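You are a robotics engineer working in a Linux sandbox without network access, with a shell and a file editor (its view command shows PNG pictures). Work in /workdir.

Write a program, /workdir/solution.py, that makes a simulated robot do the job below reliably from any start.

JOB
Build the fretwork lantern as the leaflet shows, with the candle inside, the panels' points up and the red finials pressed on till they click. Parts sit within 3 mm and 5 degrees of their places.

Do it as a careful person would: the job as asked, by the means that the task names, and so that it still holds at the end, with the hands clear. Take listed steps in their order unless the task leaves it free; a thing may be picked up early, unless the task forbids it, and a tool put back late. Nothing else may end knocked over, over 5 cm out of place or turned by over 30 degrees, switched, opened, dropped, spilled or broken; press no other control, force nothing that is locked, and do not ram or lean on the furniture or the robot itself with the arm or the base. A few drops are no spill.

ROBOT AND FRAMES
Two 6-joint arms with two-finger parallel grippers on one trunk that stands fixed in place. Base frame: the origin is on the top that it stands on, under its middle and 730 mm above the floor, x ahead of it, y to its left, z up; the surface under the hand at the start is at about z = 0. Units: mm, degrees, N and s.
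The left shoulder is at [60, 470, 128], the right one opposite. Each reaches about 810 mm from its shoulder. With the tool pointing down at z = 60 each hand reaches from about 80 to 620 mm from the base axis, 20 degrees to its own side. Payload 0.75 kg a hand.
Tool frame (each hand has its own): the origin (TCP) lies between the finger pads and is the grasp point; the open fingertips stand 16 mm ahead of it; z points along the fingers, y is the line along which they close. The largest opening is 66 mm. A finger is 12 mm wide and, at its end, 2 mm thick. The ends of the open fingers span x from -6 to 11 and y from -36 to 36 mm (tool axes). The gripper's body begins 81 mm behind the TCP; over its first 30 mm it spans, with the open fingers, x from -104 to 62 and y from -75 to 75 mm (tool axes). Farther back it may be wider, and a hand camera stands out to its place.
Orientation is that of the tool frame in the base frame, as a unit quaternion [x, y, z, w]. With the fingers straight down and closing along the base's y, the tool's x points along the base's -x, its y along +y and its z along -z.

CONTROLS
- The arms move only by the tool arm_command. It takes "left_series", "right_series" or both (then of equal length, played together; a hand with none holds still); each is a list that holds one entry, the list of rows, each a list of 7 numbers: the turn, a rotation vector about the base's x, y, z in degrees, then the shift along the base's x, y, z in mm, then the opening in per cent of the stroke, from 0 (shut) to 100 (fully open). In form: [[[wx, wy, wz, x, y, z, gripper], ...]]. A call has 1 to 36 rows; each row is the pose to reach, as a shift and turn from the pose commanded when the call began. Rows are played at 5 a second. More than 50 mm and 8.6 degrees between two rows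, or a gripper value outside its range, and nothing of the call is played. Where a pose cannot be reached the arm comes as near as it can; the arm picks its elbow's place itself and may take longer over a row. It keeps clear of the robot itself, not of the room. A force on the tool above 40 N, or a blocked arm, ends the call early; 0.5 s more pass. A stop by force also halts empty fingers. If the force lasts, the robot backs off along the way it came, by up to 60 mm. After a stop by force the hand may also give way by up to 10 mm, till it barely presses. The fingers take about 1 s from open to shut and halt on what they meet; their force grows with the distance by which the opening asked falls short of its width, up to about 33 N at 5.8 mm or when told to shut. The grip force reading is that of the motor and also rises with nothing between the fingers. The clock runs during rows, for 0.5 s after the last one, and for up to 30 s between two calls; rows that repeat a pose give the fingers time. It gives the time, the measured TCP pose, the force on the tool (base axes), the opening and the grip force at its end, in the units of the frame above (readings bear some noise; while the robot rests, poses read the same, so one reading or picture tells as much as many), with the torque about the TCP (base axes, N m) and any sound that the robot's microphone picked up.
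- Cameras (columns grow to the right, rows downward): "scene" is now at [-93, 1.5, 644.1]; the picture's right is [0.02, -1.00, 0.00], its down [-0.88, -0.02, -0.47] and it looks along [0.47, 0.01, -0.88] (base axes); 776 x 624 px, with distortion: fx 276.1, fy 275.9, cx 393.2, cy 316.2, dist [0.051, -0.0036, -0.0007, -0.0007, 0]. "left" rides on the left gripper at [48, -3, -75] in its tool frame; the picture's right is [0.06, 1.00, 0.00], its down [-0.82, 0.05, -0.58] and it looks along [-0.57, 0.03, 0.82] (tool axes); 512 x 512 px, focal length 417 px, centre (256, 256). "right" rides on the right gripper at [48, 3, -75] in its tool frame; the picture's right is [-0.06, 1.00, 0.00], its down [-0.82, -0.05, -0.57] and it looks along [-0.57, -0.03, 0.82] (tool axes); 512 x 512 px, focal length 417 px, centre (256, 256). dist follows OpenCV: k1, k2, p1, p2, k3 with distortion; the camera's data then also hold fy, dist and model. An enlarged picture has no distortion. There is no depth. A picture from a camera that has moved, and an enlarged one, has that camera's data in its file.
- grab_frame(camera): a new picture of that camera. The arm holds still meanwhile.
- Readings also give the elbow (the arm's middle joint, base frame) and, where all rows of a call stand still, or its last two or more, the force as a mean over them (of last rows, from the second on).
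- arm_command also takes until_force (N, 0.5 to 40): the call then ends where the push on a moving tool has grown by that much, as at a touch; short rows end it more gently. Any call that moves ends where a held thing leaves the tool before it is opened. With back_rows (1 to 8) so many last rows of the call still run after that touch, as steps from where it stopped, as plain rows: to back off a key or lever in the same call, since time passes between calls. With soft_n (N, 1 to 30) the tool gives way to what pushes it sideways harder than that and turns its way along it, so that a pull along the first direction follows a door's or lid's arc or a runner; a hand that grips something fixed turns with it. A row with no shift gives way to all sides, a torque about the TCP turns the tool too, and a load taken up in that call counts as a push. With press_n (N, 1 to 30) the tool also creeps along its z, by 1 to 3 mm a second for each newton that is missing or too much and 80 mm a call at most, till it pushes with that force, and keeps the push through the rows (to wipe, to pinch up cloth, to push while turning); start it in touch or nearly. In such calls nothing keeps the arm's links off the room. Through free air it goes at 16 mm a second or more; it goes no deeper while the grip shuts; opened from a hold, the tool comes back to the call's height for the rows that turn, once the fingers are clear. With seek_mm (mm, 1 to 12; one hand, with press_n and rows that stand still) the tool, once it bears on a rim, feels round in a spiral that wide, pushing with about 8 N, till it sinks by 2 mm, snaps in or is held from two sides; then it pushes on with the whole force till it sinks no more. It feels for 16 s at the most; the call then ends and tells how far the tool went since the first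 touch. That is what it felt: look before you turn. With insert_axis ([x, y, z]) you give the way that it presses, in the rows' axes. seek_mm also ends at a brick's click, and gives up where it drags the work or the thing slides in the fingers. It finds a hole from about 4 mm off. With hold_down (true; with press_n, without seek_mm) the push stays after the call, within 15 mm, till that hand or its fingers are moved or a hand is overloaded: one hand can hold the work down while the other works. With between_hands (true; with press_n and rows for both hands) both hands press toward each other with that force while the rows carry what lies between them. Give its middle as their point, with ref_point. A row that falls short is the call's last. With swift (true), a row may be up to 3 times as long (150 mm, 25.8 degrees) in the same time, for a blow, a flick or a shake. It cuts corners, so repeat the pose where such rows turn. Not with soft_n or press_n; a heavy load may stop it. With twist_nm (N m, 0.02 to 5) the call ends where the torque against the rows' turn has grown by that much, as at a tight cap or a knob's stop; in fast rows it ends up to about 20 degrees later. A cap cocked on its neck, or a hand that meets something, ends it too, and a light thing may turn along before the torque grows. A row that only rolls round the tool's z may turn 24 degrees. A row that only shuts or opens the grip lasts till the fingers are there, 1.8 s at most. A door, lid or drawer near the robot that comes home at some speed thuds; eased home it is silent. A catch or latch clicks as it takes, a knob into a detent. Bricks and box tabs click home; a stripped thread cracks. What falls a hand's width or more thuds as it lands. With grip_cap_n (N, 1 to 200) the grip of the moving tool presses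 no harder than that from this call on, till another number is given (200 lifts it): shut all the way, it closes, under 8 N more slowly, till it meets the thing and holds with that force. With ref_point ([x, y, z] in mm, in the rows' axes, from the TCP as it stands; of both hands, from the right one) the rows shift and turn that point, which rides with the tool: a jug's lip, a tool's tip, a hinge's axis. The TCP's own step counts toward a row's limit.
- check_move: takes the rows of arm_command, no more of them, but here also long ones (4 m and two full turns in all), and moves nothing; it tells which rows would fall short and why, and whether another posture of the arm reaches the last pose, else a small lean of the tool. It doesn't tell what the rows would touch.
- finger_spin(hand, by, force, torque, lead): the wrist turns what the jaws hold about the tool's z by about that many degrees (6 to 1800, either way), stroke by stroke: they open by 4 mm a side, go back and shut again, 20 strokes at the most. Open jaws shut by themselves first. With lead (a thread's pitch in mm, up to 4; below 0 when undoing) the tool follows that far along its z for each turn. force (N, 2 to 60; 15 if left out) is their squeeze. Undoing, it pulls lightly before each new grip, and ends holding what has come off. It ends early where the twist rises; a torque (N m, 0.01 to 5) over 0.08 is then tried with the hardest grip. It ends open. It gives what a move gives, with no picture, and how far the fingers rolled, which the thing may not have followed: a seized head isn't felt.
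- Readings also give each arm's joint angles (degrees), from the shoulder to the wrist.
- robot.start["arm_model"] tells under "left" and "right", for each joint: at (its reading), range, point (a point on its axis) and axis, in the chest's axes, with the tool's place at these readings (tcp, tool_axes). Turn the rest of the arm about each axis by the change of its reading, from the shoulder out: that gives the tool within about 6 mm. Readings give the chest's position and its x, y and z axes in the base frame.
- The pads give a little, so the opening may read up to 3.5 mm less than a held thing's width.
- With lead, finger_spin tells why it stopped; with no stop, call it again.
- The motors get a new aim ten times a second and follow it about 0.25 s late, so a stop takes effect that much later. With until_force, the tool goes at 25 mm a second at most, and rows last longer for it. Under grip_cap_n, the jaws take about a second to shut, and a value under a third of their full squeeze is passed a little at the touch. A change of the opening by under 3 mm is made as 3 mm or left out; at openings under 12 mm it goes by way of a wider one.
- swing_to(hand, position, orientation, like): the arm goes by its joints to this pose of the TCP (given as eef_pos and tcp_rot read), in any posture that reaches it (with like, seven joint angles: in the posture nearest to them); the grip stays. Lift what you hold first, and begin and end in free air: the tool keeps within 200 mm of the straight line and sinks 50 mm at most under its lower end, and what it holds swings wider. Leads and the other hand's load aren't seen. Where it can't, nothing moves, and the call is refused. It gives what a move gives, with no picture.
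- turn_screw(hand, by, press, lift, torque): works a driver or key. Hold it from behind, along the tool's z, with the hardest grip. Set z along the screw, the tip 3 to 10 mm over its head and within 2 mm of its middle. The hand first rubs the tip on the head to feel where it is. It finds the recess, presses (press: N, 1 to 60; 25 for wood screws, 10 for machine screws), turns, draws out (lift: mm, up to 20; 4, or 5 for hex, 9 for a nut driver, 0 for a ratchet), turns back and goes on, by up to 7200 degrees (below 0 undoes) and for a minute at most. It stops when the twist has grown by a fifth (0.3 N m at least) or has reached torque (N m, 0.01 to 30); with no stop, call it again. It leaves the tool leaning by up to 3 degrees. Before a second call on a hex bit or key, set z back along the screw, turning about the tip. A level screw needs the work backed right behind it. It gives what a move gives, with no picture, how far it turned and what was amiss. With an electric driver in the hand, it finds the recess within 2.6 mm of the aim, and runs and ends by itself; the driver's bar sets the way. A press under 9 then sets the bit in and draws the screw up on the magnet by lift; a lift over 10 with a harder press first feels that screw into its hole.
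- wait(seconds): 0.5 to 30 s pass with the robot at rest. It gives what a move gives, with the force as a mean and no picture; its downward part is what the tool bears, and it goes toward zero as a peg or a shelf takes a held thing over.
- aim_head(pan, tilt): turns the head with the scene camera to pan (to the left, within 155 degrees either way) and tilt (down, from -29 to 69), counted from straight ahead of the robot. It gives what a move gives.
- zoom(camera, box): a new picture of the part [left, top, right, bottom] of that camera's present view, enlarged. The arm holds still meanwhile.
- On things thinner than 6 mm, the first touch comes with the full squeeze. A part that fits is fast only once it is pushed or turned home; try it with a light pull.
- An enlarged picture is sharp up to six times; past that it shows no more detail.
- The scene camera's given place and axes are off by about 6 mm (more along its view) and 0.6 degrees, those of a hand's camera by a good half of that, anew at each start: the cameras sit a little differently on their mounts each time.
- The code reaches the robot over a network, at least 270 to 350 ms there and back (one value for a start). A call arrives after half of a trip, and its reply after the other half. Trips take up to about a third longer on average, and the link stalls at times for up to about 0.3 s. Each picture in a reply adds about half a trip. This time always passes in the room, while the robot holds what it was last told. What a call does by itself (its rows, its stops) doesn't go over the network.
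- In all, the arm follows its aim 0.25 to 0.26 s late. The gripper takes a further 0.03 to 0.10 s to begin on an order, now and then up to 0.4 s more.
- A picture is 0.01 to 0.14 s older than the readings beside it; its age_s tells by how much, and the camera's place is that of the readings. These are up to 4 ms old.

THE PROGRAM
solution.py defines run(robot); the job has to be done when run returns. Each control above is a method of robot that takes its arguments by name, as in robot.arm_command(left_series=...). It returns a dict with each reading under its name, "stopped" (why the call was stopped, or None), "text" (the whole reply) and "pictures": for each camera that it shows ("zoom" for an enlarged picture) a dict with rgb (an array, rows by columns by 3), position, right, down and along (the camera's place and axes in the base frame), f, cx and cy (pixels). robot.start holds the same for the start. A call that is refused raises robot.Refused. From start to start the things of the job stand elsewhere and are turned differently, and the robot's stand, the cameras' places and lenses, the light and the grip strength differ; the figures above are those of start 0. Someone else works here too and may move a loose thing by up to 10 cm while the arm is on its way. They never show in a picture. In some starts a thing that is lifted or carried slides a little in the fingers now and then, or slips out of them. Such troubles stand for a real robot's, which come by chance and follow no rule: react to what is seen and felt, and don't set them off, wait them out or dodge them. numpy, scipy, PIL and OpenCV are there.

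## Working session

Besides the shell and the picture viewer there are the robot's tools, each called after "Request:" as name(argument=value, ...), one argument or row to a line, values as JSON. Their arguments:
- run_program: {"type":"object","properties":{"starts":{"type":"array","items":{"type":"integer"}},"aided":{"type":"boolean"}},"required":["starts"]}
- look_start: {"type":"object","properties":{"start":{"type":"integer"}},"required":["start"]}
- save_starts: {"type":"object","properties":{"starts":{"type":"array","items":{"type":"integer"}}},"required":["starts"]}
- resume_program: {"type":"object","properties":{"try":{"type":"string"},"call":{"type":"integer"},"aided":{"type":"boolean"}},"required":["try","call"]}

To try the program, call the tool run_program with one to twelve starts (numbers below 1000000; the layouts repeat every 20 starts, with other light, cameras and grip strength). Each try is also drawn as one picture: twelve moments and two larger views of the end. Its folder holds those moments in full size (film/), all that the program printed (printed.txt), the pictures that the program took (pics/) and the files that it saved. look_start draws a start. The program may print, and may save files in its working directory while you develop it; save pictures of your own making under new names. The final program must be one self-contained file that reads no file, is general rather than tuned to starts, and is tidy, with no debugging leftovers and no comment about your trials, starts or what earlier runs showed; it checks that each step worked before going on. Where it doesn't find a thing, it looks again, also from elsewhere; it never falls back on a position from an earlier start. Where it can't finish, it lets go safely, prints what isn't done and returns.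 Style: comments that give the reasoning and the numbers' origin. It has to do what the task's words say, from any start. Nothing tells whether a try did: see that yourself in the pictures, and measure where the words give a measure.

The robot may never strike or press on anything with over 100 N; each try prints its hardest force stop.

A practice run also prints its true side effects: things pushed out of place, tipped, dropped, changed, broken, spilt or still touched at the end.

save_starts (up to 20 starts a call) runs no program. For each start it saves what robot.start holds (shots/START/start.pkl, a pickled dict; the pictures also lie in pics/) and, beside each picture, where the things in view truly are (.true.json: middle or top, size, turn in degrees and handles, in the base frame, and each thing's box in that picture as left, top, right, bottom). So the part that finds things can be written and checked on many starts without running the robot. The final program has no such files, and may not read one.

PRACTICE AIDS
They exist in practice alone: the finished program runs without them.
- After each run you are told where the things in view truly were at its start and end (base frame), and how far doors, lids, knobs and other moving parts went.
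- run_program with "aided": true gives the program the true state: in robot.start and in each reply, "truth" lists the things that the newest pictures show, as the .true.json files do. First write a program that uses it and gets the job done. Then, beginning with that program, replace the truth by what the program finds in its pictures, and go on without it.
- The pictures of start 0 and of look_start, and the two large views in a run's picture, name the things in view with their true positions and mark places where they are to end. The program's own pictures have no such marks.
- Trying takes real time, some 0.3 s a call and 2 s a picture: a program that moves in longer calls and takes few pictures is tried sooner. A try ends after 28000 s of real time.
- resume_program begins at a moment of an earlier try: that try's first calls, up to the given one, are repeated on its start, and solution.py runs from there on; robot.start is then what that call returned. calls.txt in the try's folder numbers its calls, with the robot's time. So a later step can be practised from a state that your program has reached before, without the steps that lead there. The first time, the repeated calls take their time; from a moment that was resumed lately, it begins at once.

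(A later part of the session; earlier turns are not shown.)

```bash
cd /workdir && sed -n 1010,1480p solution.py
```

```text
    def observe(self, arm, view, others):
        """Fits the foot in a picture from the arm's camera and learns from it. Returns whether it was found."""
        J = self.jacobian(arm, view.q)
        spread = J @ self.covariance @ J.T * 1.5 + 16 * self.REST
        guesses = [self.foot]
        if np.trace(spread[:2, :2]) > 60:       # too vague for the edges alone: begin where the foot's colour is
            gain = spread[:, :2] @ np.linalg.inv(spread[:2, :2] + 30 * np.eye(2))
            search = Search(view, [])
            proposals = search.proposals(FOOT, FOOT.rests[0], search.likeness(FOOT), 1)
            shifts = [difference(T, self.foot)[:2] for T in proposals]
            guesses += [nudged(self.foot, gain @ d) for d in shifts if d @ np.linalg.solve(spread[:2, :2], d) < 20]
            spread = spread - gain @ spread[:2]
        fit = max((fit_pose([view], FOOT.shape, guess, spread, others, tries=2500) for guess in guesses),
                  key=lambda fit: fit.merit)
        fit = fit_pose([view], FOOT.shape, fit.pose, [2, 2, 2, 1, 1, 1], others, tries=300)
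        if fit.support < 0.8 or fit.count < 90:
            return False
        self.sights.append((arm, view.q, inv(view.pose) @ fit.pose, len(self.places) - 1,
                            np.linalg.inv(fit.covariance + self.REST)))
        for _ in range(2):
            H = np.diag(self.sigma ** -2.0)
            g = H @ self.state
            for *sight, weight in self.sights:
                miss, J = self._miss(*sight)
                weight = weight / (1 + miss @ weight @ miss / 30)       # a wrong fit mustn't spoil the rest
                H, g = H + J.T @ weight @ J, g + J.T @ weight @ miss
            self.covariance = np.linalg.inv(H)
            self.state = self.state - self.covariance @ g
        for k, each in enumerate(self.arms):
            each.errors = self.state[15 * k:15 * k + 15]
        return True

    def worth(self, arm, q):
        """What a picture from this posture would tell, in nats."""
        J = self.jacobian(arm, q)
        news = np.linalg.solve(self.REST + self.SIGHT, J @ self.covariance @ J.T)
        return 0.5 * np.linalg.slogdet(np.eye(6) + news)[1]


# ----------------------------------------------------------------------------
# Finding things anywhere on the table: colour proposes, and the fit of the edges decides.
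# ----------------------------------------------------------------------------
TABLE_X, TABLE_Y = (-170.0, 620.0), (-500.0, 500.0)     # all that either arm can reach, and a little more


def table_grid(step):
    x, y = np.meshgrid(np.arange(*TABLE_X, step), np.arange(*TABLE_Y, step), indexing="ij")
    return np.stack([x, y, np.zeros_like(x)], axis=-1)


def table_colour(view):
    """The table is the greenest large thing in any picture of it."""
    pixels = view.smooth[::6, ::6].reshape(-1, 3)
    green = pixels[:, 1] / (pixels[:, 0] + pixels[:, 2] + 30)
    return np.median(pixels[green >= np.percentile(green, 70)], axis=0)


def overview(robot):
    """One sharp picture of the whole table, pieced together from enlargements of the head's view."""
    whole = robot.grab_frame(camera="scene")["pictures"]["scene"]
    plain = View(whole)
    corners = np.array(list(itertools.product(TABLE_X, TABLE_Y, (0, 60))))
    uv = np.clip(plain.project(corners), 0, plain.size)
    low, high = uv.min(axis=0), uv.max(axis=0)
    scale = 1050 / plain.f                              # about 1.5 pixels a millimetre
    size = np.round((high - low) * scale).astype(int)
    centre = (plain.centre + 0.5 - low) * scale
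    canvas = np.zeros((size[1], size[0], 3), np.uint8)
    # The boxes are given in the distorted picture, where the table looks up to 6 % larger.
    low, high = (np.clip(plain.centre + (k - plain.centre) * 1.06, 0, plain.size) for k in (low, high))
    cell, tint = (high - low) / (3, 2), None
    for i, j in ((1, 0), (1, 1), (0, 0), (0, 1), (2, 0), (2, 1))[::-1]:
        crop = np.clip([low + cell * (i - 0.04, j - 0.04), low + cell * (i + 1.04, j + 1.04)], 0, plain.size)
        tile = View(robot.zoom(camera="scene", box=crop.ravel().tolist())["pictures"]["zoom"])
        tint = table_colour(tile) if tint is None else tint
        even = np.clip(tile.rgb * (tint / table_colour(tile)), 0, 255).astype(np.uint8)     # each has its own exposure
        k = 1050 / tile.f
        cv2.warpAffine(even, np.c_[k * np.eye(2), centre - 0.5 - k * tile.centre], tuple(size), canvas,
                       cv2.INTER_CUBIC, cv2.BORDER_TRANSPARENT)
    return View({**whole, "rgb": canvas, "f": 1050.0, "cx": centre[0], "cy": centre[1]})


def sample(image, uv):
    """The image's values at these pixels; zero outside it."""
    u, v = np.round(uv[..., 0]).astype(int), np.round(uv[..., 1]).astype(int)
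    inside = (u >= 0) & (u < image.shape[1]) & (v >= 0) & (v < image.shape[0])
    return image[v * inside, u * inside] * inside


class Search:
    """Looks for parts in one picture."""

    def __init__(self, view, solids, floors=()):
        """solids hide what is behind them. floors are flat things, on which parts may have landed."""
        self.view, self.solids = view, []
        red, green, blue = cv2.split(np.log((view.smooth + 8) / (table_colour(view) + 8)).astype(np.float32))
        self.tone = np.dstack([red - green, blue - green, red])
        self.open = np.ones(view.rgb.shape[:2], np.uint8)       # where nothing known is seen
        self.explain([s for s in solids if not any(s[0] is floor for floor, _ in floors)])
        self.solids, self.floors = list(solids), list(floors)
        self.ground = table = table_grid(4.0).reshape(-1, 3)
        for floor, T in floors:
            middle = apply(T, floor.corners)[:, 2].mean()
            over = table[floor.distance(apply(inv(T), table + middle * UP)) < 0]
            self.ground = np.vstack([self.ground, over + (middle + np.ptp(floor.corners[:, 2]) / 2) * UP])

    def explain(self, solids):
        self.solids += solids
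        for solid, T in solids:
            corners = apply(T, solid.corners)
            if (apply(inv(self.view.pose), corners)[:, 2] > 5).all():
                cv2.fillConvexPoly(self.open, cv2.convexHull(np.round(self.view.project(corners)).astype(np.int32)), 0)

    def likeness(self, kind):
        spread = np.float32([0.08, 0.1, 0.45]) + np.float32([0.12, 0.12, 0]) * np.abs(kind.tone)
        miss = self.tone - kind.tone
        clipped = self.view.smooth[..., 0] > 240        # there the true red may be stronger than it shows
        miss[clipped] += np.clip(-miss[clipped, :1], 0, 0.4) * (1, 0, 1)
        likeness = np.exp(-0.5 * ((miss / spread) ** 2).sum(axis=2))
        if kind in (CUP, COWL):         # brass may mirror the lamp
            likeness[self.view.smooth[..., :2].min(axis=2) > 240] = 0.6
        return likeness

    def proposals(self, kind, rest, likeness, count):
        """Poses for count parts, resting as rest, at which the points of the core show the part's colour."""
        core = apply(rest.pose, kind.core)
        middle = core.mean(axis=0) * (1, 1, 0)
        grid = self.ground[self.ground[:, 2] == 0] if rest.rack else self.ground
        near = cv2.dilate((likeness > 0.4).astype(np.uint8), np.ones((7, 7)))
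        grid = grid[np.mean([sample(near, self.view.project(grid + p - middle)) for p in core], axis=0) > 0.15]
        if not len(grid):
            return
        marks = np.array([sample(likeness, self.view.project(grid[:, None] + (core - middle) @ rot_z(yaw).T)).mean(1)
                          for yaw in rest.yaws])
        for _ in range((count + 1) * (2 + len(rest.yaws))):
            k, i = np.unravel_index(marks.argmax(), marks.shape)
            if marks[k, i] < 0.3:
                return
            yield frame(grid[i], rot_z(rest.yaws[k])) @ shifted(rest.pose, -middle)
            marks[k, lengths(grid - grid[i]) < 18] = 0

    def refine(self, kind, rest, guess):
        rack = [(rest.rack, guess)] if rest.rack else []
        return fit_pose([self.view], kind.shape, guess, rest.sigma, self.solids + rack, tries=500)

    def is_free(self, kind, T):
        core = apply(T, kind.core)
        return all((solid.distance(apply(inv(P), core)) < 0).mean() < 0.15 for solid, P in self.solids)

    def leans(self, kind, T):
        """Whether there is anything for the part to lean on."""
        cloud = apply(T, kind.cloud)
        return any(solid.distance(apply(inv(P), cloud)).min() < 6 for solid, P in self.solids + self.floors)

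    def along_rack(self, racked, count):
        """Up to count more panels in the slots, about 52 mm apart, beside those at the poses racked.
        A panel that the camera sees edge-on shows too little colour to be proposed."""
        rest, found = PANEL.rests[0], []
        while len(found) < count:
            known = racked + [pose for pose, _ in found]
            slots = [upright(T) @ frame([0, step, rest.pose[2, 3] - T[2, 3]]) for T in known for step in (-52, 52)]
            fits = [self.refine(PANEL, rest, T) for T in slots if all(apart(T, other) > 25 for other in known)]
            fit = max(fits, key=lambda fit: fit.merit, default=None)
            if fit is None or fit.support < 0.75:
                break
            found.append((fit.pose, rest))
            self.explain(PANEL.shape.placed(fit.pose))
        return found

    def find(self, kind, count, rests, racked=()):
        """The pose and the rest of up to count parts of this kind. Each one found hides what is behind it."""
        likeness, found = self.likeness(kind), []
        for least in (0.85, 0.7):
            if kind is PANEL:
                found += self.along_rack([*racked, *(pose for pose, rest in found if rest.rack)], count - len(found))
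            if len(found) == count:
                break
            unexplained = np.where(self.open, likeness, np.float32(0.25))
            fits = [(self.refine(kind, rest, guess), rest)
                    for rest in rests for guess in self.proposals(kind, rest, unexplained, count)]
            # A leaning pose is so free that it always fits a little better, and most parts stay as they are laid out.
            fits = [(fit, rest) for fit, rest in fits if rest in kind.rests or self.leans(kind, fit.pose)]
            fits.sort(key=lambda pair: -pair[0].merit * (0.85 if pair[1] in kind.leanings else 1.0)
                      * (1.1 if pair[1] is kind.rests[0] else 1.0))
            for fit, rest in fits:
                uv = self.view.project(apply(fit.pose, kind.core))
                shown = sample(self.open, uv) > 0
                if (len(found) < count and fit.support > least and shown.mean() > 0.35
                        and sample(likeness, uv[shown]).mean() > 0.3 and self.is_free(kind, fit.pose)):
                    found.append((fit.pose, rest))
                    self.explain(kind.shape.placed(fit.pose))
        return found


def find_leaflet(view):
    """The leaflet is the one large white thing on the table: a card 430 wide that leans back from its lower edge."""
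    white = ((view.smooth / table_colour(view)).min(axis=2) > 1.22).astype(np.uint8)
    for how, size in ((cv2.MORPH_OPEN, 4), (cv2.MORPH_CLOSE, 25)):      # specks go, and the print is filled in
        white = cv2.morphologyEx(white, how, np.ones((size, size)))
    _, labels, stats, middles = cv2.connectedComponentsWithStats(white)
    on_table = np.abs(view.on_level(middles[1:], 0.0)[:, 1]) < TABLE_Y[1]
    if not on_table.any() or stats[1:, cv2.CC_STAT_AREA][on_table].max() < 8000:
        return []
    chosen = 1 + np.argmax(stats[1:, cv2.CC_STAT_AREA] * on_table)
    hull = view.on_level(cv2.convexHull(cv2.findNonZero((labels == chosen).astype(np.uint8)))[:, 0], 0.0)
    hull = cv2.approxPolyDP(hull[:, None, :2].astype(np.float32), 6.0, True)[:, 0]
    a, b = min(((a, b) for a, b in zip(hull, np.roll(hull, 1, axis=0)) if norm(a - b) > 0.4 * lengths(hull - a).max()),
               key=lambda side: norm(side[0] + side[1]))
    along = unit(a - b) * np.sign(a[1] - b[1])
    T = frame([*a, 0], rot_z(np.degrees(np.arctan2(-along[0], along[1]))))
    reach = (hull[hull[:, 0] < max(a[0], b[0]) + 40] - a) @ along
    ends = (reach.min() - 8, reach.max() + 8)
    return [(Solid([(x, y, z) for x, z in ((-8, 0), (110, 285), (280, 0)) for y in ends]), T)]


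# ----------------------------------------------------------------------------
# Planning: which arm takes a part and how, and by what way it gets there.
# ----------------------------------------------------------------------------
class Thing:
    """A part of the kit. Once built in, it moves with the foot: seat is its pose in the foot's frame,
    and place is what that should be. home is where it was last taken from.
    It is done once it has been seen in its place, or has clicked there.
    tried are the arms and grasps with which it has been gone for where it is.
    Unless it is sure, it may rest otherwise than it seems to."""

    def __init__(self, kind, pose, rest, sure=True):
        self.kind, self.pose, self.rest, self.sure = kind, pose, rest, sure
        self.seat = self.place = self.home = None
        self.done, self.tried = False, []

    def solids(self):
        return self.kind.shape.placed(self.pose)

    @property
    def tumbled(self):
        return tilt_of(self.pose) > 10


BACK_OFF = 45.0         # the hand looks at a part from this far back, and leaves it that way
SWEEP = np.array([8.0, 9.0, 7.5, 3.5, 4.5, 2.0])        # mm that the hand sweeps for a degree of each joint, at most
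FINGER_POINTS = np.vstack([piece.surface(step) for piece, step in zip(FINGER, (4.0, 8.0))])
BODY_POINTS = np.vstack([piece.surface(11.0) for piece in HAND_BODY])
# The head's mast, which leans back, and the arms' own bases with their plates.
STAND = [(Solid(np.vstack([ring(46, 0), ring(34, 60), ring(25, 450, (-110, 0))])), frame())] + [
    (Solid(np.vstack([ring(r, z) for r, z in profile])), frame([60, y, 0]))
    for y in (470, -470) for profile in (((118, 0), (118, 14)), ((80, 0), (80, 80), (60, 170)))]


class Room:
    """Tells how much room an arm has, with its fingers at some opening and maybe a part in them."""

    def __init__(self, arm, solids, opening, load=None, hold=None):
        self.arm = arm
        self.planes = [np.c_[s.planes[:, :3] @ T[:3, :3].T, s.planes[:, 3] - s.planes[:, :3] @ T[:3, :3].T @ T[:3, 3]]
                       for s, T in solids]
        corners = [apply(T, s.corners) for s, T in solids]
        self.low, self.high = np.array([c.min(axis=0) for c in corners]), np.array([c.max(axis=0) for c in corners])
        finger = FINGER_POINTS + (0, opening / 2, 0)
        self.points = np.vstack([finger, finger * (1, -1, 1), BODY_POINTS])
        # The fingertips are known best; farther up the hand, up to 6 mm are kept in reserve.
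        self.reserve = np.clip((10 - self.points[:, 2]) / 15, 0, 6)
        if load is not None:
            self.points = np.vstack([self.points, apply(hold, load.cloud)])
            self.reserve = np.r_[self.reserve, np.zeros(len(load.cloud))]
        self.reserve = np.r_[self.reserve, np.full(8, 45.0)]        # the forearm's half thickness

    def at(self, q, enough):
        """The least gap at these readings; any gap over enough counts as enough."""
        elbow, wrist, tool = self.arm.links(q + self.arm.errors[:6])
        points = np.vstack([apply(tool, self.points), np.linspace(wrist, 0.6 * elbow + 0.4 * wrist, 8)])
        points += self.arm.errors[12:]
        gap = min(enough, (points[:, 2] - self.reserve).min())
        low, high = points - (self.reserve + enough)[:, None], points + (self.reserve + enough)[:, None]
        for k in np.flatnonzero(((self.low < high.max(axis=0)) & (self.high > low.min(axis=0))).all(axis=1)):
            near = ((low < self.high[k]) & (high > self.low[k])).all(axis=1)
            if near.any():
                planes = self.planes[k]
                gap = min(gap, ((points[near] @ planes[:, :3].T + planes[:, 3]).max(axis=1) - self.reserve[near]).min())
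        return gap

    def along(self, T, way, margin):
        """The least gap, up to 8 mm, as the tool moves from T by way; below zero where that takes a joint
        within margin of its limit."""
        path = self.arm.readings(np.array([shifted(T, way * t) for t in np.linspace(1, 0, 2 + int(norm(way) / 12))]))
        return min(self.at(q, 8.0) for q in path) if self.arm.allows(path, margin).all() else -99.0

    def way_out(self, q, margin, give, low):
        """Joint angles from q to where the arm has margin to spare: straight up, or else back along the fingers,
        as nearly as the joints allow; to stay low, also aslant to any side. A tight gap may shrink by give."""
        T, least = self.arm.tool_at(q), min(self.at(q, margin), 3.0) - give
        others = ([rot_z(a) @ (0.8, 0, 0.6) for a in TWELFTHS] if low else
                  [-T[:3, 2], unit(UP + unit(self.arm.shoulder - T[:3, 3]))])
        for way in (UP, *others):
            path = [q]
            for far in range(10, 70 if low else 300, 10):
                gap = self.at(path[-1], margin)
                if gap >= margin:
                    return path
                path.append(np.clip(self.arm.readings(shifted(T, far * way)), Arm.LOW - 1, Arm.HIGH + 1))
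                if gap < least or not np.abs(path[-1] - path[-2]).max() < 7:        # too long for a row, or too far
                    break
        return None

    def is_clear(self, a, b, margin):
        steps = int(np.abs(b - a) @ SWEEP / max(margin, 12)) + 2
        order = sorted(np.linspace(0, 1, steps + 1)[1:-1], key=lambda t: abs(t - 0.5) * 7 % 1)
        return all(self.at(a + (b - a) * t, margin) >= 0.9 * margin for t in order)

    def postures(self, a, b, low):
        """Random postures round the way from a to b. In low ones the hand leans as it does at either end,
        and keeps off the mast, beside which the robot would not let it rise."""
        if low:
            A, B = self.arm.tool_at(a), self.arm.tool_at(b)
            draws = RANDOM.uniform((0, -60, -110, -110, 0), (1, 60, 110, 110, 35), (600, 5))
            poses = np.array([frame((A + t * (B - A))[:3, 3] + shift, rot_z(yaw) @ (A if t < 0.5 else B)[:3, :3])
                              for t, yaw, *shift in draws])
            drawn = self.arm.readings(poses[lengths(poses[:, :2, 3]) > 120])
            return drawn[self.arm.allows(drawn, 1.0)]
        drawn = a + (b - a) * RANDOM.uniform(-0.1, 1.1, (120, 1)).clip(0, 1)
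        drawn += RANDOM.normal(size=(120, 6)) * (9, 10, 12, 0, 10, 0)
        drawn[:, 1] -= RANDOM.uniform(0, 18, 120)       # the shoulder lifts the hand over things
        return np.clip(drawn, Arm.LOW + 1, Arm.HIGH - 1)

    def vias(self, a, b, margin, low):
        """Postures to pass on the way from a to b: the shortest way through a web of random ones."""
        if self.is_clear(a, b, margin):
            return [a, b]
        nodes = np.array([a, b] + [q for q in self.postures(a, b, low) if self.at(q, margin + 5) >= margin + 5])
        cost = (lengths((nodes[:, None] - nodes[None]) * SWEEP) + 60.0) ** (1.5 if low else 1)     # short legs stay low
        checked = set()
        for _ in range(250):
            distance, before = dijkstra(cost, indices=1, return_predecessors=True)
            if not np.isfinite(distance[0]):
                break
            way = [0]
            while way[-1] != 1:
                way.append(before[way[-1]])
            for i, j in zip(way, way[1:]):
                if (i, j) not in checked and not self.is_clear(nodes[i], nodes[j], margin):
                    cost[i, j] = cost[j, i] = np.inf
                    break
                checked.add((i, j))
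            else:
                return list(nodes[way])
        return None

    def route(self, q):
        """Rows of joint angles from where the arm is to q: up, across and down, with as much room as can be had.
        A part that stays on the table goes round the tall things, not over them: should it slip, it won't fall far."""
        ways = [(24.0, 1.0, False), (14.0, 1.0, False), (7.0, 1.0, False), (7.0, 6.0, False)]
        if self.arm.load and max(self.arm.tool[2, 3], self.arm.tool_at(q)[2, 3]) < 90:
            ways[:0] = [(24.0, 1.0, True), (14.0, 1.0, True)]
        for margin, give, low in ways:
            up, down = self.way_out(self.arm.q, margin, give, low), self.way_out(q, margin, 1.0, low)
            vias = self.vias(up[-1], down[-1], margin, low) if up and down else None
            if vias:
                across = [row for a, b in zip(vias, vias[1:]) for row in self.arm.between(a, b, pace=1.4 * margin + 2)]
                return up[1:] + across + down[-2::-1]
        raise Trouble(f"the {self.arm.name} arm has no free way there")


def strain(arm, poses, rise, margin=2.0):
    """A price on tool poses near the joints' limits, where the arm is stretched or clumsy, at the pose itself
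    and rise above it. Poses with the palm within 190 mm of the arm's own base are often refused."""
    prices = []
    for T in (poses, shifted(poses, rise * UP)):
        q = arm.readings(T)
        waist, _, elbow, roll, bend, spin = np.moveaxis(q, -1, 0)
        palm = lengths(T[..., :3, 3] - 80 * T[..., :3, 2] - (arm.shoulder - 28 * UP))
        # Each term is how far a comfortable value is passed, over what costs one.
        over = [(waist - 68) / 5.5, (48 - elbow) / 13, (abs(roll) - 80) / 24.5, (30 - bend) / 12, (bend - 112) / 11,
                (abs(spin) - 140) / 17.5, (195 - palm) / 12]
        price = (np.maximum(over, 0) ** 2).sum(axis=0)
        possible = arm.allows(q, margin) & ((T[..., 2, 2] < -0.45) | (T[..., 2, 3] > 65))     # else the table is met
        prices.append(np.where(possible, price + (roll / 150) ** 2 + (spin / 250) ** 2, np.inf))
    return np.maximum(*prices)


def grasps(holds):
    """The tool's poses in a part's frame, each with its price.
    A leaning fingertip is raised so that its corner goes no lower."""
    for point, bearing, lean, price, *roll in holds:
        R, a = pointing(bearing, lean, *roll), np.radians(lean)
        yield frame(np.add(point, (4.0 * abs(np.cos(a)) + 5.5 * abs(np.sin(a))) * UP) - R @ PAD, R), price


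def steep_holds(kind):
    """Further holds, from the side and from below, for a part that has tumbled: all in which the fingers miss it."""
    finger = FINGER_POINTS + (0, kind.width / 2 + 1.5, 0)
    both = np.vstack([finger, finger * (1, -1, 1)])
    holds = [((0, 0, kind.waist - 5.5), bearing, lean, 0.0) for bearing in sorted({hold[1] for hold in kind.holds})
             for lean in range(-165, 181, 15) if kind.waist and not -60 < lean < 60]
    if kind is FINIAL:          # about as long as it is thick, it can also be pinched from end to end
        holds.append(((0, 0, FINIAL_HEIGHT / 2 - 4.0), 0, 0, 2.0, 90))
    return [hold for hold, (grasp, _) in zip(holds, grasps(holds))
            if all(solid.distance(apply(inv(T) @ grasp, both)).min() > 0 for solid, T in kind.shape.solids)]


def turned(kind, poses):
    """For each pose, all those in which the part looks the same."""
    return np.array(poses)[:, None] @ np.array([frame(R=rot_z(a)) for a in kind.turns])


def handling(arms, kind, poses, rise, margin=2.0):
    """The price of having a part at each of these poses, for every arm and grasp, whatever stands round it.
    The prices at both ends of a move add up to the move's."""
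    poses = turned(kind, poses)
    return np.array([strain(arm, poses @ grasp, rise, margin).min(axis=1) + price / 2
                     for arm in arms for grasp, price in grasps(kind.holds)]).T


def best_station(room, kind, poses, grasp, rise, limit=np.inf, tight=False):
    """Of a part's poses, the one at which this grasp comes cheapest, and its price. The hand must be free there,
    and to move along its fingers and straight up by rise; coming near to what is under its tips costs nothing.
    A plan keeps some margin. A tight one uses that up, as when the part is already held, or can't be had otherwise."""
    poses = turned(kind, poses).reshape(-1, 4, 4)
    least, margin = (-3.0, 0.0) if tight else (0.3, 2.0)
    prices, best = strain(room.arm, poses @ grasp, rise, margin), (limit, None)
    for k in np.argsort(prices):
        if prices[k] >= best[0]:
            break
        gap = room.at(room.arm.readings(poses[k] @ grasp), 8.0)
        if gap > least:
            T = shifted(poses[k] @ grasp, 5 * UP)
            gap = min(room.along(T, -BACK_OFF * T[:3, 2], margin / 2), room.along(T, (rise - 5) * UP, margin / 2))
        if gap > least and prices[k] + (8.0 - gap) / 3 < best[0]:
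            best = (prices[k] + (8.0 - gap) / 3, poses[k])
    return best


class Plan:
    """Which arm takes a thing, which turn of it is counted from, the tool's pose in that frame, and where it goes."""

    def __init__(self, thing, arm, turn, grasp, goal, cost):
        self.thing, self.arm, self.turn, self.grasp, self.goal, self.cost = thing, arm, turn, grasp, goal, cost


def make_plan(arms, solids, thing, lift, goals, rise, holds=None, tight=False):
    """The cheapest way to take a thing, lift it, and lower it from rise to one of goals; None if there is none."""
    kind, best = thing.kind, Plan(thing, None, None, None, None, 99.0)
    rooms = [Room(arm, solids, kind.opening) for arm in arms]
    # A camera's error may put a thing a few millimetres into the table.
    start = shifted(thing.pose, max(-apply(thing.pose, kind.cloud)[:, 2].min(), 0) * UP)
    for (grasp, price), room in itertools.product(grasps(holds or kind.holds), rooms):
        price += 2.0 * sum(arm is room.arm and np.allclose(grasp, other) for arm, other in thing.tried)
        here, source = best_station(room, kind, [start], grasp, lift, best.cost - price, tight)
        if source is not None:
            there, goal = best_station(room, kind, goals, grasp, rise, best.cost - price - here)
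            if goal is not None:
                best = Plan(thing, room.arm, inv(start) @ source, grasp, goal, price + here + there)
    return best if best.arm else None


# ----------------------------------------------------------------------------
# The work table: what stands on it, and the moves that every step is made of.
# ----------------------------------------------------------------------------
class Table:
    def __init__(self, robot):
        self.robot = robot
        self.arms = [Arm(robot, "left"), Arm(robot, "right")]
        self.calibration = Calibration(self.arms)
        self.things, self.lost, self.leaflet, self.racks = [], [], [], []
        self.foot = None
        self.lookout = None         # the arm whose camera watches the other one work, if any
        robot.aim_head(pan=0, tilt=62)          # from here on the head stays still, so that it can be calibrated
        self.head = View(robot.grab_frame(camera="scene")["pictures"]["scene"])

    # -- what is where --
    def solids(self, but=()):
        """All that stands on the table."""
        but = [*but, *(arm.load for arm in self.arms)]
```

```bash
cd /workdir && sed -n 1480,1990p solution.py
```

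```text
        but = [*but, *(arm.load for arm in self.arms)]
        parts = [s for thing in self.things if thing not in but for s in thing.solids()]
        return STAND + self.leaflet + self.racks + parts

    def loose(self, kind=None):
        return [thing for thing in self.things if kind in (None, thing.kind) and thing.seat is None]

    def built(self, kind=None):
        return [thing for thing in self.things if kind in (None, thing.kind) and thing.seat is not None]

    def lacking(self, kind):
        return kind.count - sum(thing.kind is kind for thing in self.things)

    @property
    def busy(self):
        """The arm that holds something, if any."""
        return next((arm for arm in self.arms if arm.load), None)

    def forget(self, thing):
        self.things.remove(thing)
        self.lost.append(thing)
        if thing is self.foot:
            self.foot = None

    def lantern(self, parts):
        """The foot and these parts as one shape."""
        shape = FOOT.shape
        for part in parts:
            shape = shape.joined(part.kind.shape, part.seat)
        return shape

    def put(self, thing, pose):
        thing.pose = pose
        if thing is self.foot:
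            for part in self.built():
                part.pose = pose @ part.seat

    def fit(self, views, thing, guesses, sigma, tries=700):
        """The best fit of a thing from any of these guesses, with everything else hiding it."""
        others = self.solids(but=[thing])
        others += [s for arm in self.arms if arm.load not in (None, thing) for s in arm.load.solids()]
        fits = [fit_pose(views, thing.kind.shape, guess, sigma, others, tries) for guess in guesses]
        return max(fits, key=lambda fit: fit.merit)

    # -- the head's view --
    def head_shot(self, point):
        """The sharpest picture that the head can give of what is round a point."""
        view = enlarged(self.robot, "scene", self.head, point, 6)
        view.pose, view.screens = self.head.pose, [s for arm in self.arms for s in arm.solids()]
        return view

    def find(self, view, kind, count, anywhere, but=None):
        """Poses and rests of up to count further parts in a picture: as the kit is laid out, or however they are."""
        known = [thing for thing in self.things if thing not in (but, *(arm.load for arm in self.arms))]
        floors = []
        if anywhere and (kind.round or kind is POST):       # their colour shows against the foot and the roof
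            floors = self.racks + [s for thing in known if thing.kind in (FOOT, ROOF) for s in thing.solids()]
        search = Search(view, self.leaflet + [s for thing in known for s in thing.solids()], floors)
        racked = [thing.pose for thing in self.loose(kind) if thing.rest.rack and thing in known]
        return search.find(kind, count, kind.rests + kind.leanings if anywhere else kind.rests[:1], racked)

    def search(self, view, anywhere):
        """Looks in a picture for the parts that are lacking."""
        for kind in (POST, PANEL, FOOT, ROOF, COWL, CUP, CANDLE, FINIAL):       # the tall ones hide the others
            for pose, rest in self.find(view, kind, self.lacking(kind), anywhere) if self.lacking(kind) else []:
                thing = Thing(kind, pose, rest, sure=not anywhere or bool(rest.rack))
                thing.tried = [way for old in self.lost if old.kind is kind and apart(old.pose, pose) < 15
                               for way in old.tried]
                self.things.append(thing)
                self.racks += [(rest.rack, upright(pose))] if rest.rack else []
        self.foot = next(iter(self.loose(FOOT)), None)

    def overview(self):
        self.use(self.busy)
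        view = overview(self.robot)
        view.pose, view.screens = self.head.pose, [s for arm in self.arms for s in arm.solids() + arm.load_solids()]
        return view

    def survey(self):
        """Finds the leaflet and the kit as it is laid out, with its racks."""
        view = self.overview()
        self.things, self.racks = [self.foot] if self.foot else [], []
        self.leaflet = find_leaflet(view)
        self.search(view, anywhere=False)

    def locate(self):
        """Makes sure that everything is where it was, and looks for what isn't."""
        view = self.overview()
        if not self.follow_lantern(view):
            self.use(None)          # a hand and what it holds may hide it
            view = self.overview()
            if not self.follow_lantern(view):
                if self.built():
                    raise Trouble("the lantern is not to be seen")
                self.forget(self.foot)
        for thing in self.loose():
            if thing is not self.foot and thing not in [arm.load for arm in self.arms]:
                fit = self.fit([view], thing, [thing.pose], np.multiply(thing.rest.sigma, (0.7, 0.7, 0.3, 1, 1, 0.4)))
                if fit.support < 0.55 and fit.count > 15:
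                    self.forget(thing)
                elif fit.support > 0.7 and apart(fit.pose, thing.pose) > 3:
                    thing.pose = fit.pose
        self.search(view, anywhere=True)

    def follow_lantern(self, view):
        """Finds the lantern again, though it may have been moved by 10 cm and turned. Returns False if it can't."""
        if self.foot is None or self.foot in [arm.load for arm in self.arms]:
            return True
        parts, here = self.built(), self.foot.pose
        shape, others = self.lantern(parts), self.solids(but=[self.foot] + parts)
        fit = fit_pose([view], shape, here, [3, 3, 0.3, 0.1, 0.1, 2], others)
        if fit.support < 0.65:
            search = Search(view, [])
            likeness = [(kind, search.likeness(kind)) for kind in {FOOT} | {part.kind for part in parts}]
            core = {kind: np.vstack([apply(part.seat, kind.core) for part in parts if part.kind is kind] or [kind.core])
                    for kind, _ in likeness}
            guesses = [nudged(here, [x, y, 0, 0, 0, a]) for x in range(-120, 121, 8) for y in range(-120, 121, 8)
                       for a in range(-40, 45, 10)]
            guesses.sort(key=lambda T: -sum(sample(image, view.project(apply(T, core[kind]))).sum()
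                                            for kind, image in likeness))
            fit = max((fit_pose([view], shape, T, [5, 5, 0.3, 0.1, 0.1, 5], [], tries=700) for T in guesses[:12]),
                      key=lambda fit: fit.merit)
        if fit.support < 0.55 or fit.count < 60:
            return False
        if apart(fit.pose, here) > 2 or abs(difference(fit.pose, here)[5]) > 1:
            self.put(self.foot, upright(shifted(fit.pose, -fit.pose[2, 3] * UP)))
        return True

    def needed(self, kind):
        """The loose parts of a kind, of which there must be one."""
        if not self.loose(kind):
            self.hunt(kind)
        if not self.loose(kind):
            raise Trouble(f"no {kind.name} is to be seen")
        return self.loose(kind)

    def hunt_all(self):
        for kind in KIT:
            if self.lacking(kind):
                self.hunt(kind)

    def hunt(self, kind):
        """Looks for a lacking part with the hands' cameras, first where the head can't see.
        An arm that isn't calibrated sees things up to 30 mm off, and would take known ones for new."""
        points = table_grid(25.0).reshape(-1, 3) + 10 * UP
        points = points[(points[:, 0] < 520) & (np.abs(points[:, 1]) < 420)]
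        solids, wanted = self.solids(), self.lacking(kind)
        worth = 1.0 + 12 * hidden(self.head.eye, points, solids + [s for arm in self.arms for s in arm.solids()], 8.0)
        for arm, _ in itertools.product(self.ready or self.arms, range(4)):
            if self.lacking(kind) < wanted:
                return
            self.use(arm)
            room, best = self.room(arm), None
            for q in arm.viewpoints(points, 330, 450)[:80]:
                view = arm.view_at(q)
                seen = view.shows(points, 25) & (view.project(points)[:, 1] < 300) & (lengths(points - view.eye) < 550)
                seen[seen] = ~hidden(view.eye, points[seen], solids, 5.0)
                if (best is None or worth @ seen > worth @ best[1]) and room.at(q, 45.0) >= 45.0:
                    best = (q, seen)
            if best:
                self.go(arm, best[0], Arm.STROKE)
                worth[best[1]] *= 0.1
                self.search(arm.look(), anywhere=True)

    # -- moves --
    def room(self, arm, also=()):
        others = [s for other in self.arms if other is not arm for s in other.solids() + other.load_solids()]
        opening = max(arm.opening, arm.asked)
        return Room(arm, [*self.solids(), *others, *also], opening, arm.load and arm.load.kind, arm.hold)

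    def go(self, arm, q, opening=None):
        if q is None:
            raise Trouble(f"the {arm.name} arm can't reach that far")
        if Room(arm, self.solids(), arm.opening if opening is None else opening).at(q, 0.0) < -5:
            raise Trouble(f"the {arm.name} hand has no room there")        # as when a part has swung in its fingers
        arm.fix_aim()
        arm.asked = arm.asked if opening is None else opening
        arm.follow(self.room(arm).route(q))

    def use(self, arm):
        """Parks every other arm beside its own base, where it is out of the way and of the head's view."""
        self.lookout = None
        for other in self.arms:
            q = other.joints_for(frame([250, -430 * other.side, 260], pointing(0)))
            if other is not arm and np.abs(q - other.q).max() > 8:
                self.go(other, q)

    # -- calibration --
    def calibrate(self, arm):
        """Looks at the foot from one posture after another, each the most telling, till none tells much."""
        cal, misses = self.calibration, 0
        for _ in range(10):
            room, solids = self.room(arm), self.solids(but=[self.foot])
            marks = apply(cal.foot, [(*c, FOOT_TOP) for c in CORNERS + square(62)])
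            choice = [q for q in arm.viewpoints([apply(cal.foot, FOOT_TOP * UP)], 230, 360)[:70]
                      if hidden(arm.camera_at(q)[:3, 3], marks, solids, 3.0).sum() < 2 and room.at(q, 45.0) >= 45.0]
            q = max(choice[:35], key=lambda q: cal.worth(arm, q) - np.abs(q - arm.q).max() / 150, default=None)
            if q is None or cal.worth(arm, q) < 1.0:
                return
            self.use(arm)
            self.go(arm, q)
            misses = 0 if cal.observe(arm, arm.look(), solids) else misses + 1
            if misses > 1:
                raise Trouble("the foot isn't where it was")
            self.put(self.foot, cal.foot)

    def calibrate_all(self):
        """First the arms; then the head's camera, good to 6 mm and 0.6 degrees, is made to agree with them."""
        vague = not self.calibration.sights
        self.calibration.new_place(upright(shifted(self.foot.pose, -self.foot.pose[2, 3] * UP)), 8 if vague else 3, 1.5)
        for arm in sorted(self.arms, key=lambda arm: apart(arm.tool, self.foot.pose)):
            self.calibrate(arm)
        self.use(None)
        view = self.head_shot(self.foot.pose[:3, 3])
        spread = spread_about(frame(view.eye), self.foot.pose, [5, 5, 7, 0.5, 0.5, 0.5]) * (1.0 if vague else 0.16)
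        fit = fit_pose([view], FOOT.shape, self.foot.pose, spread, self.solids(but=[self.foot]), tries=5000)
        if fit.support < 0.65:
            raise Trouble("the foot isn't where it was")
        self.head.correct(self.foot.pose @ inv(fit.pose))

    @property
    def ready(self):
        """The arms that have seen enough of the foot to be trusted."""
        return [arm for arm in self.arms if sum(sight[0] is arm for sight in self.calibration.sights) >= 3]

    # -- taking and leaving --
    def face(self, post, views):
        """Gives a post the quarter turn that puts its grooves where the pictures show them; its edges can hardly tell.
        A groove is darker than the wood on either side, or the table shows through it: its contrast is 0.25 or more,
        and that of a plain face 0.18 at the most. Returns whether the post had to be turned."""
        middles = np.array([(x, 0, POST_BODY) for x in (-6.3, -7.5, -8.7)] + [(-10, 0, z) for z in (30, 50, 70, 90)])
        marks = (middles[:, None] + [(0, 0, 0), (0, -6, 0), (0, 6, 0)]).reshape(-1, 3)
        normals = np.where(middles[:, 2:] == POST_BODY, UP, (-1, 0, 0))
        poses, grooved = [post.pose @ frame(R=rot_z(a)) for a in QUARTERS], np.zeros(4)
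        screens = self.solids(but=[post]) + post.solids()[:1]       # the last is its pin
        for view, (k, T) in itertools.product(views, enumerate(poses)):
            points = apply(T, marks)
            clear = view.shows(points) & ~hidden(view.eye, points, screens + view.screens, 0.8)
            facing = (unit(view.eye - points[::3]) * (normals @ T[:3, :3].T)).sum(axis=1) > 0.25
            seen = facing & clear.reshape(-1, 3).all(axis=1)
            colours = view.colours(view.project(points).reshape(-1, 3, 2))
            looks = np.dstack([np.log(colours.sum(axis=2) + 10), 3 * warmth(colours)])
            contrast = lengths(looks[:, 1:] - looks[:, :1]).min(axis=1)
            grooved[k] += np.median(contrast[seen]) - 0.22 if seen.any() else 0
        best = np.argmax(grooved + np.roll(grooved, -1) + (0.05, 0, 0, 0))
        post.pose = poses[best]
        return best > 0

    def see(self, thing, view):
        """Puts a thing's pose right from a hand's picture, in which it may also turn up elsewhere or upset."""
        kind, before = thing.kind, thing.pose
        guesses = [before @ frame(R=rot_z(a)) for a in (QUARTERS if kind is POST else [0])]
        fit = self.fit([view], thing, guesses, [*thing.rest.sigma[:5], min(thing.rest.sigma[5], 3)], 2500)
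        found = [(fit.pose, thing.rest)] if fit.support > 0.7 else []
        for pose, rest in [] if found and thing.sure else self.find(view, kind, 1, anywhere=True, but=thing):
            other = self.fit([view], thing, [pose], [1.0] * 6, 2500)
            if not found or other.merit > fit.merit - 0.05 * fit.count:
                found = [(pose, rest)]
        if not found:
            self.forget(thing)
            raise Trouble(f"the {kind.name} isn't where it was")
        (thing.pose, thing.rest), thing.sure = found[0], True
        if kind is POST:
            self.face(thing, [view])
        if apart(thing.pose, before) > 15:
            thing.tried = []

    def examine(self, thing):
        """Takes a hand's camera to a thing: from afar it can't be told how a fallen part lies."""
        core, solids = apply(thing.pose, thing.kind.core), self.solids(but=[thing])
        for arm in sorted(self.ready, key=lambda arm: norm(arm.shoulder - core[0])):
            room, near = self.room(arm), 150 + 2 * thing.kind.radius
            choice = [q for q in arm.viewpoints([core.mean(axis=0)], near, near + 90)[:80]
                      if not hidden(arm.camera_at(q)[:3, 3], core, solids, 2.0).any() and room.at(q, 30.0) >= 30.0]
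            if choice:
                self.use(arm)
                self.go(arm, min(choice, key=lambda q: strain(arm, arm.tool_at(q), 0)), Arm.STROKE)
                return self.see(thing, arm.look())

    def reconcile(self, views, thing, guess, spread):
        """A hand's camera that sees little of the lantern is placed only roughly by it. The held part, which the
        other cameras see too, places it better. Returns whether the first view has been put right that way."""
        if views[0].slack is None or len(views) == 1:
            return False
        slack, views[0].slack = np.pad(views[0].slack, (0, 3)), None
        own = self.fit(views[:1], thing, [guess], spread)
        rest = self.fit(views[1:], thing, [own.pose], own.covariance + slack)
        if min(own.support, rest.support) < 0.8:
            return False
        shift = slack @ np.linalg.solve(own.covariance + slack, difference(rest.pose, own.pose))
        views[0].correct(frame(shift[:3]))
        return True

    def see_load(self, arm, views, sigma):
        """Finds how the hand holds its part. The first picture is the hand's own.
        A part may slide down and swing between the pads, but it can hardly move across them."""
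        thing, tool = arm.load, views[0].tool
        guess, pad = tool @ arm.hold, tool @ frame(PAD)
        firm = spread_about(pad, guess, [sigma] * 4 + [1.5, sigma])
        fit = self.fit(views, thing, [guess], firm)
        if fit.support < 0.8 and self.reconcile(views, thing, guess, firm):
            return self.see_load(arm, views, sigma)
        for enough, slides, swings, spread in ((0.92, (0, 5, 10), [0], [2.5, 0.6, 2.5, 1.2, 2.5, 0.8]),
                                               (0.7, (0, 10, 20), range(-45, 46, 15), [4, 1, 4, 2, 5, 1.5])):
            if fit.support < enough:
                guesses = [shifted(pad @ frame(R=rot_y(swing)) @ inv(pad) @ guess, -slide * UP)
                           for slide in slides for swing in swings]
                other = self.fit(views, thing, guesses, spread_about(pad, guess, spread), 7500 // len(guesses))
                fit = other if other.merit > fit.merit + 0.15 * fit.count else fit
        if fit.support < 0.65 and len(views) > 1:       # the cameras disagree: go by the nearer ones
            return self.see_load(arm, views[:-1], sigma)
        if fit.support < 0.6:
            raise Trouble(f"the {thing.kind.name} isn't in the fingers as it should be")
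        # A round part's turn about its own axis can't be seen, and stays as it was.
        thing.pose = fit.pose @ frame(R=rot_z(yaw_of(inv(fit.pose) @ guess) if thing.kind.round else 0))
        arm.hold = inv(tool) @ thing.pose

    def vantage(self, arm, T):
        """The nearest posture back along the fingers from T at which the hand has 12 mm to spare."""
        room = self.room(arm)
        for back, up in itertools.product(np.arange(BACK_OFF, 140, 10), (0, 15)):
            q = arm.joints_for(shifted(T, up * UP - back * T[:3, 2]))
            if q is not None and room.at(q, 12.0) >= 12.0:
                return q
        return arm.joints_for(shifted(T, -BACK_OFF * T[:3, 2]))

    def take(self, plan, lift):
        """Looks at the thing from close by, grips it and lifts it.
        Returns False, with the thing's pose put right, if that isn't what the plan counted on."""
        arm, thing, kind = plan.arm, plan.thing, plan.thing.kind
        before, turn = thing.pose, plan.turn
        self.use(arm)
        thing.tried.append((arm, plan.grasp))
        self.go(arm, self.vantage(arm, before @ turn @ plan.grasp), kind.opening)
        self.see(thing, arm.look())
        if apart(thing.pose, before) > 5 or norm(difference(thing.pose, before)[3:]) > 8:
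            del thing.tried[-1:]
            return False
        T = thing.pose @ turn @ plan.grasp
        arm.slide(shifted(T, -25 * T[:3, 2]), pace=8)
        arm.slide(T, pace=6)
        if norm(difference(arm.tool, T)[:3]) > 8:
            raise Trouble(f"the fingers can't get round the {kind.name}")
        arm.settle(T, PAD, within=1.0, tries=4)
        hold = inv(arm.tool) @ thing.pose @ turn
        hold[1, 3] = inv(plan.grasp)[1, 3]          # the fingers centre what they close on
        arm.grip(0.0)
        if not max(kind.width - 4.5, 1.2) < arm.opening < kind.width + 3:          # the pads give by up to 3.5 mm
            raise Trouble(f"the fingers didn't close on the {kind.name}")
        arm.load, arm.hold, thing.home = thing, hold, thing.pose @ turn
        thing.seat, thing.place, thing.done = None, None, False
        if arm.by_mast:
            arm.draw_back(BACK_OFF)
        else:
            arm.slide(shifted(arm.tool, lift * UP), pace=4, free=False)
        self.see_load(arm, [arm.look()], 1.5)
        return True

    def leave(self, arm):
        """Opens the fingers and draws them back. The thing is taken to stay where the hand had it."""
        thing = arm.load
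        thing.pose, arm.load, arm.hold = arm.carried, None, None
        arm.grip(thing.kind.opening)
        arm.draw_back(BACK_OFF)

    def set_down(self, arm, goal):
        """Puts the held thing on the table, and looks how it stays there."""
        thing = arm.load
        self.go(arm, arm.joints_for(shifted(goal, 12 * UP) @ inv(arm.hold)))
        for push in (2.0, 5.0, 8.0):
            self.see_load(arm, [arm.look()], 0.5)
            arm.slide(shifted(goal, -push * UP) @ inv(arm.hold), pace=3, free=False)
            short = arm.carried[2, 3] - goal[2, 3]
            if short < 2 or arm.pressure > 6:
                break
        if short > 8:           # far from the foot, an arm's heights are off by up to 5 mm
            raise Trouble(f"something lies where the {thing.kind.name} was to go")
        self.leave(arm)
        thing.rest, thing.tried = thing.kind.standing or thing.rest, []
        thing.sure = tilt_of(goal) < 1 and thing.rest is thing.kind.standing
        thing.pose = upright(thing.pose) if thing.sure else thing.pose
        self.see(thing, arm.look())


# ----------------------------------------------------------------------------
# The job.
# ----------------------------------------------------------------------------
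class Job(Table):
    GUIDES = {CANDLE: CUP, PANEL: POST, ROOF: POST, FINIAL: ROOF, COWL: ROOF}       # what each kind goes into
    RELAY = 4.0         # the price of setting a part down and taking it anew
    ELBOW_ROOM = 135.0  # loose parts nearer to the lantern's axis can't be taken once it stands
    RAKE = 150.0        # the length of a stroke that draws a part into reach
    SPARE = np.array([3.5, 2, 14, 4, 4, 6])     # degrees at each joint's end that leave some 10 mm of reach

    def __init__(self, robot):
        super().__init__(robot)
        self.site, self.placed = None, False

    # -- where to build --
    @staticmethod
    def rise(kind):
        """How far above its seat a part is clear of the lantern."""
        return kind.entry + (PIN if kind is PANEL else 0) + 10

    def lift(self, thing):
        if self.built() and apart(thing.pose, self.foot.pose) < FOOT.radius and thing.pose[2, 3] > 12:
            return self.rise(thing.kind)
        return 28 if thing.rest.rack else 12

    @staticmethod
    def gaps(points, solids):
        """The room round each of these points."""
        flat = points.reshape(-1, 3)
        return np.min([solid.distance(apply(inv(T), flat)) for solid, T in solids], axis=0).reshape(points.shape[:-1])

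    def best_site(self, sites, price, margin):
        """Adds to each site's price that of bringing every part to its seat there. Returns the least, and its site."""
        for kind in (PANEL, POST, ROOF, FINIAL, COWL, CUP):
            sources = [handling(self.arms, kind, [thing.pose], self.lift(thing))[0] for thing in self.loose(kind)]
            for seat in kind.seats if sources else []:
                there = handling(self.arms, kind, sites @ seat, self.rise(kind), margin)
                relayed = there.min(axis=1) + (self.RELAY / 2 if kind.standing else np.inf)
                direct = [(there + here - here.min()).min(axis=1) if np.isfinite(here.min()) else relayed
                          for here in sources]
                price = price + np.minimum(direct, relayed).mean(axis=0) * (1.0 if kind.standing is None else 0.5)
            sites, price = (k[np.argsort(price)[:300]] for k in (sites, price))
        return price[0], sites[0]

    def choose_site(self, fixed=()):
        """The place for the foot at which the arms can best bring every part to its seat. Small parts can be put
        aside, unless they are fixed. A new place should have reach to spare: the foot lands a few millimetres off."""
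        sites = np.array([self.foot.pose] + [frame([x, y, 0], rot_z(a)) for x in range(130, 350, 10)
                                             for y in range(-150, 200, 10) for a in range(0, 90, 10)])
        small = [thing for thing in self.loose() if thing.kind.round and thing not in fixed]
        rim = np.array([(x, y, 10, 1) for x, y in itertools.product(range(-64, 65, 16), repeat=2)
                        if max(abs(x), abs(y)) == 64 or x == y == 0])
        room = self.gaps((rim @ sites.transpose(0, 2, 1))[..., :3], self.solids(but=small + [self.foot])).min(axis=1)
        room[0] = 30.0
        sites, price = sites[room > 6], np.maximum(25 - room[room > 6], 0) / 10
        for thing in small:
            price += self.RELAY / 2 * np.array([self.in_the_way(thing, site) for site in sites])
        # The head should see every panel's face, not its edge.
        sight = np.degrees(np.arctan2(*(sites[:, :2, 3] - self.head.eye[:2]).T[::-1]))
        price += np.maximum(25 - np.abs(wrap([yaw_of(site) for site in sites] - sight, 90)), 0) / 10
        options = [self.best_site(sites[:1], price[:1], 3.0), self.best_site(sites, price + self.RELAY / 2, self.SPARE),
                   self.best_site(sites, price + 3 * self.RELAY, 2.0)]
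        self.site = min(options, key=lambda option: option[0])[1]

    @staticmethod
    def beside(thing, site):
        """The gap between a thing and the foot at a site."""
        return np.abs(apply(inv(site), thing.pose[:3, 3])[:2]).max() - 64 - thing.kind.radius

    def in_the_way(self, thing, site):
        if thing.kind in (CUP, CANDLE):         # these are taken while the foot is still bare
            return self.beside(thing, site) < 14
        return apart(thing.pose, site) < self.ELBOW_ROOM + thing.kind.radius

    # -- bringing parts --
    def plan(self, thing, goals, rise, holds=None, tight=False):
        return make_plan(self.ready, self.solids(but=[thing]), thing, self.lift(thing), goals, rise, holds, tight)

    def free_spots(self, thing):
        """Poses in which a thing can stand out of the lantern's way, each with a price for being cramped or far."""
        kind, site = thing.kind, self.foot.pose if self.built() else self.site
        spots = np.array([frame([x, y, 0], rot_z(a)) for x in range(110, 440, 20) for y in range(-340, 341, 20)
                          for a in ([0] if kind.round else [0, 30, 60])])
        room = self.gaps(spots[:, :3, 3] + 10 * UP, self.solids(but=[thing])) - kind.radius
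        far = lengths(spots[:, :3, 3] - site[:3, 3]) > self.ELBOW_ROOM + kind.radius + 10
        free = (room > 15) & (far | (thing is self.foot))
        spots = spots[free]
        return spots, np.maximum(50 - room[free], 0) / 15 + lengths(spots[:, :3, 3] - thing.pose[:3, 3]) / 400

    def onward(self, kind, poses, goals, rise):
        """The price of bringing a part from each of these poses to one of goals."""
        return (handling(self.arms, kind, poses, 12) + handling(self.arms, kind, goals, rise).min(axis=0)).min(axis=1)

    def plan_relay(self, thing, goals, rise):
        """A plan that stands a thing on a free spot from which it can be brought to one of goals,
        at the cost of both moves."""
        kind = thing.kind
        if kind.standing is None:
            return None
        spots, price = self.free_spots(thing)
        there = handling(self.ready, kind, spots, 12)
        price += (there + handling(self.ready, kind, [thing.pose], self.lift(thing))).min(axis=1)
        price += self.onward(kind, spots, goals, rise)
        best = None
        for k in np.argsort(price)[:5]:
            first = np.isfinite(price[k]) and self.plan(thing, [spots[k]], 12)
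            stood = Thing(kind, spots[k], kind.standing)
            second = first and make_plan(self.arms, self.solids(but=[thing]), stood, 12, goals, rise)
            if second:
                first.cost += second.cost + self.RELAY
                best = first if best is None or first.cost < best.cost else best
        return best

    def tipped_poses(self, thing, goals, rise, tilts):
        """For each tilt, a thing's poses in every direction at 15 roomy spots from which it can be brought on."""
        kind, spots = thing.kind, []
        free, price = self.free_spots(thing)
        price += self.onward(kind, free, goals, rise)
        price += np.maximum(90 - self.gaps(free[:, :3, 3] + 10 * UP, self.solids(but=[thing])), 0) / 20
        for k in np.argsort(price):
            if len(spots) < 15 and all(apart(free[k], spot) > 50 for spot in spots):
                spots.append(free[k])
        return [np.array([spot @ frame(R=rot_z(yaw)) @ T @ frame(R=rot_z(roll)) for spot in spots for yaw in TWELFTHS
                          for roll in (QUARTERS if kind is POST else [0])]) for T in map(kind.tipped, tilts)]

    def plan_righting(self, thing, goals, rise, tight):
        """For a thing that has tumbled: a plan to let go of it so nearly upright that it stands, or else lying so
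```

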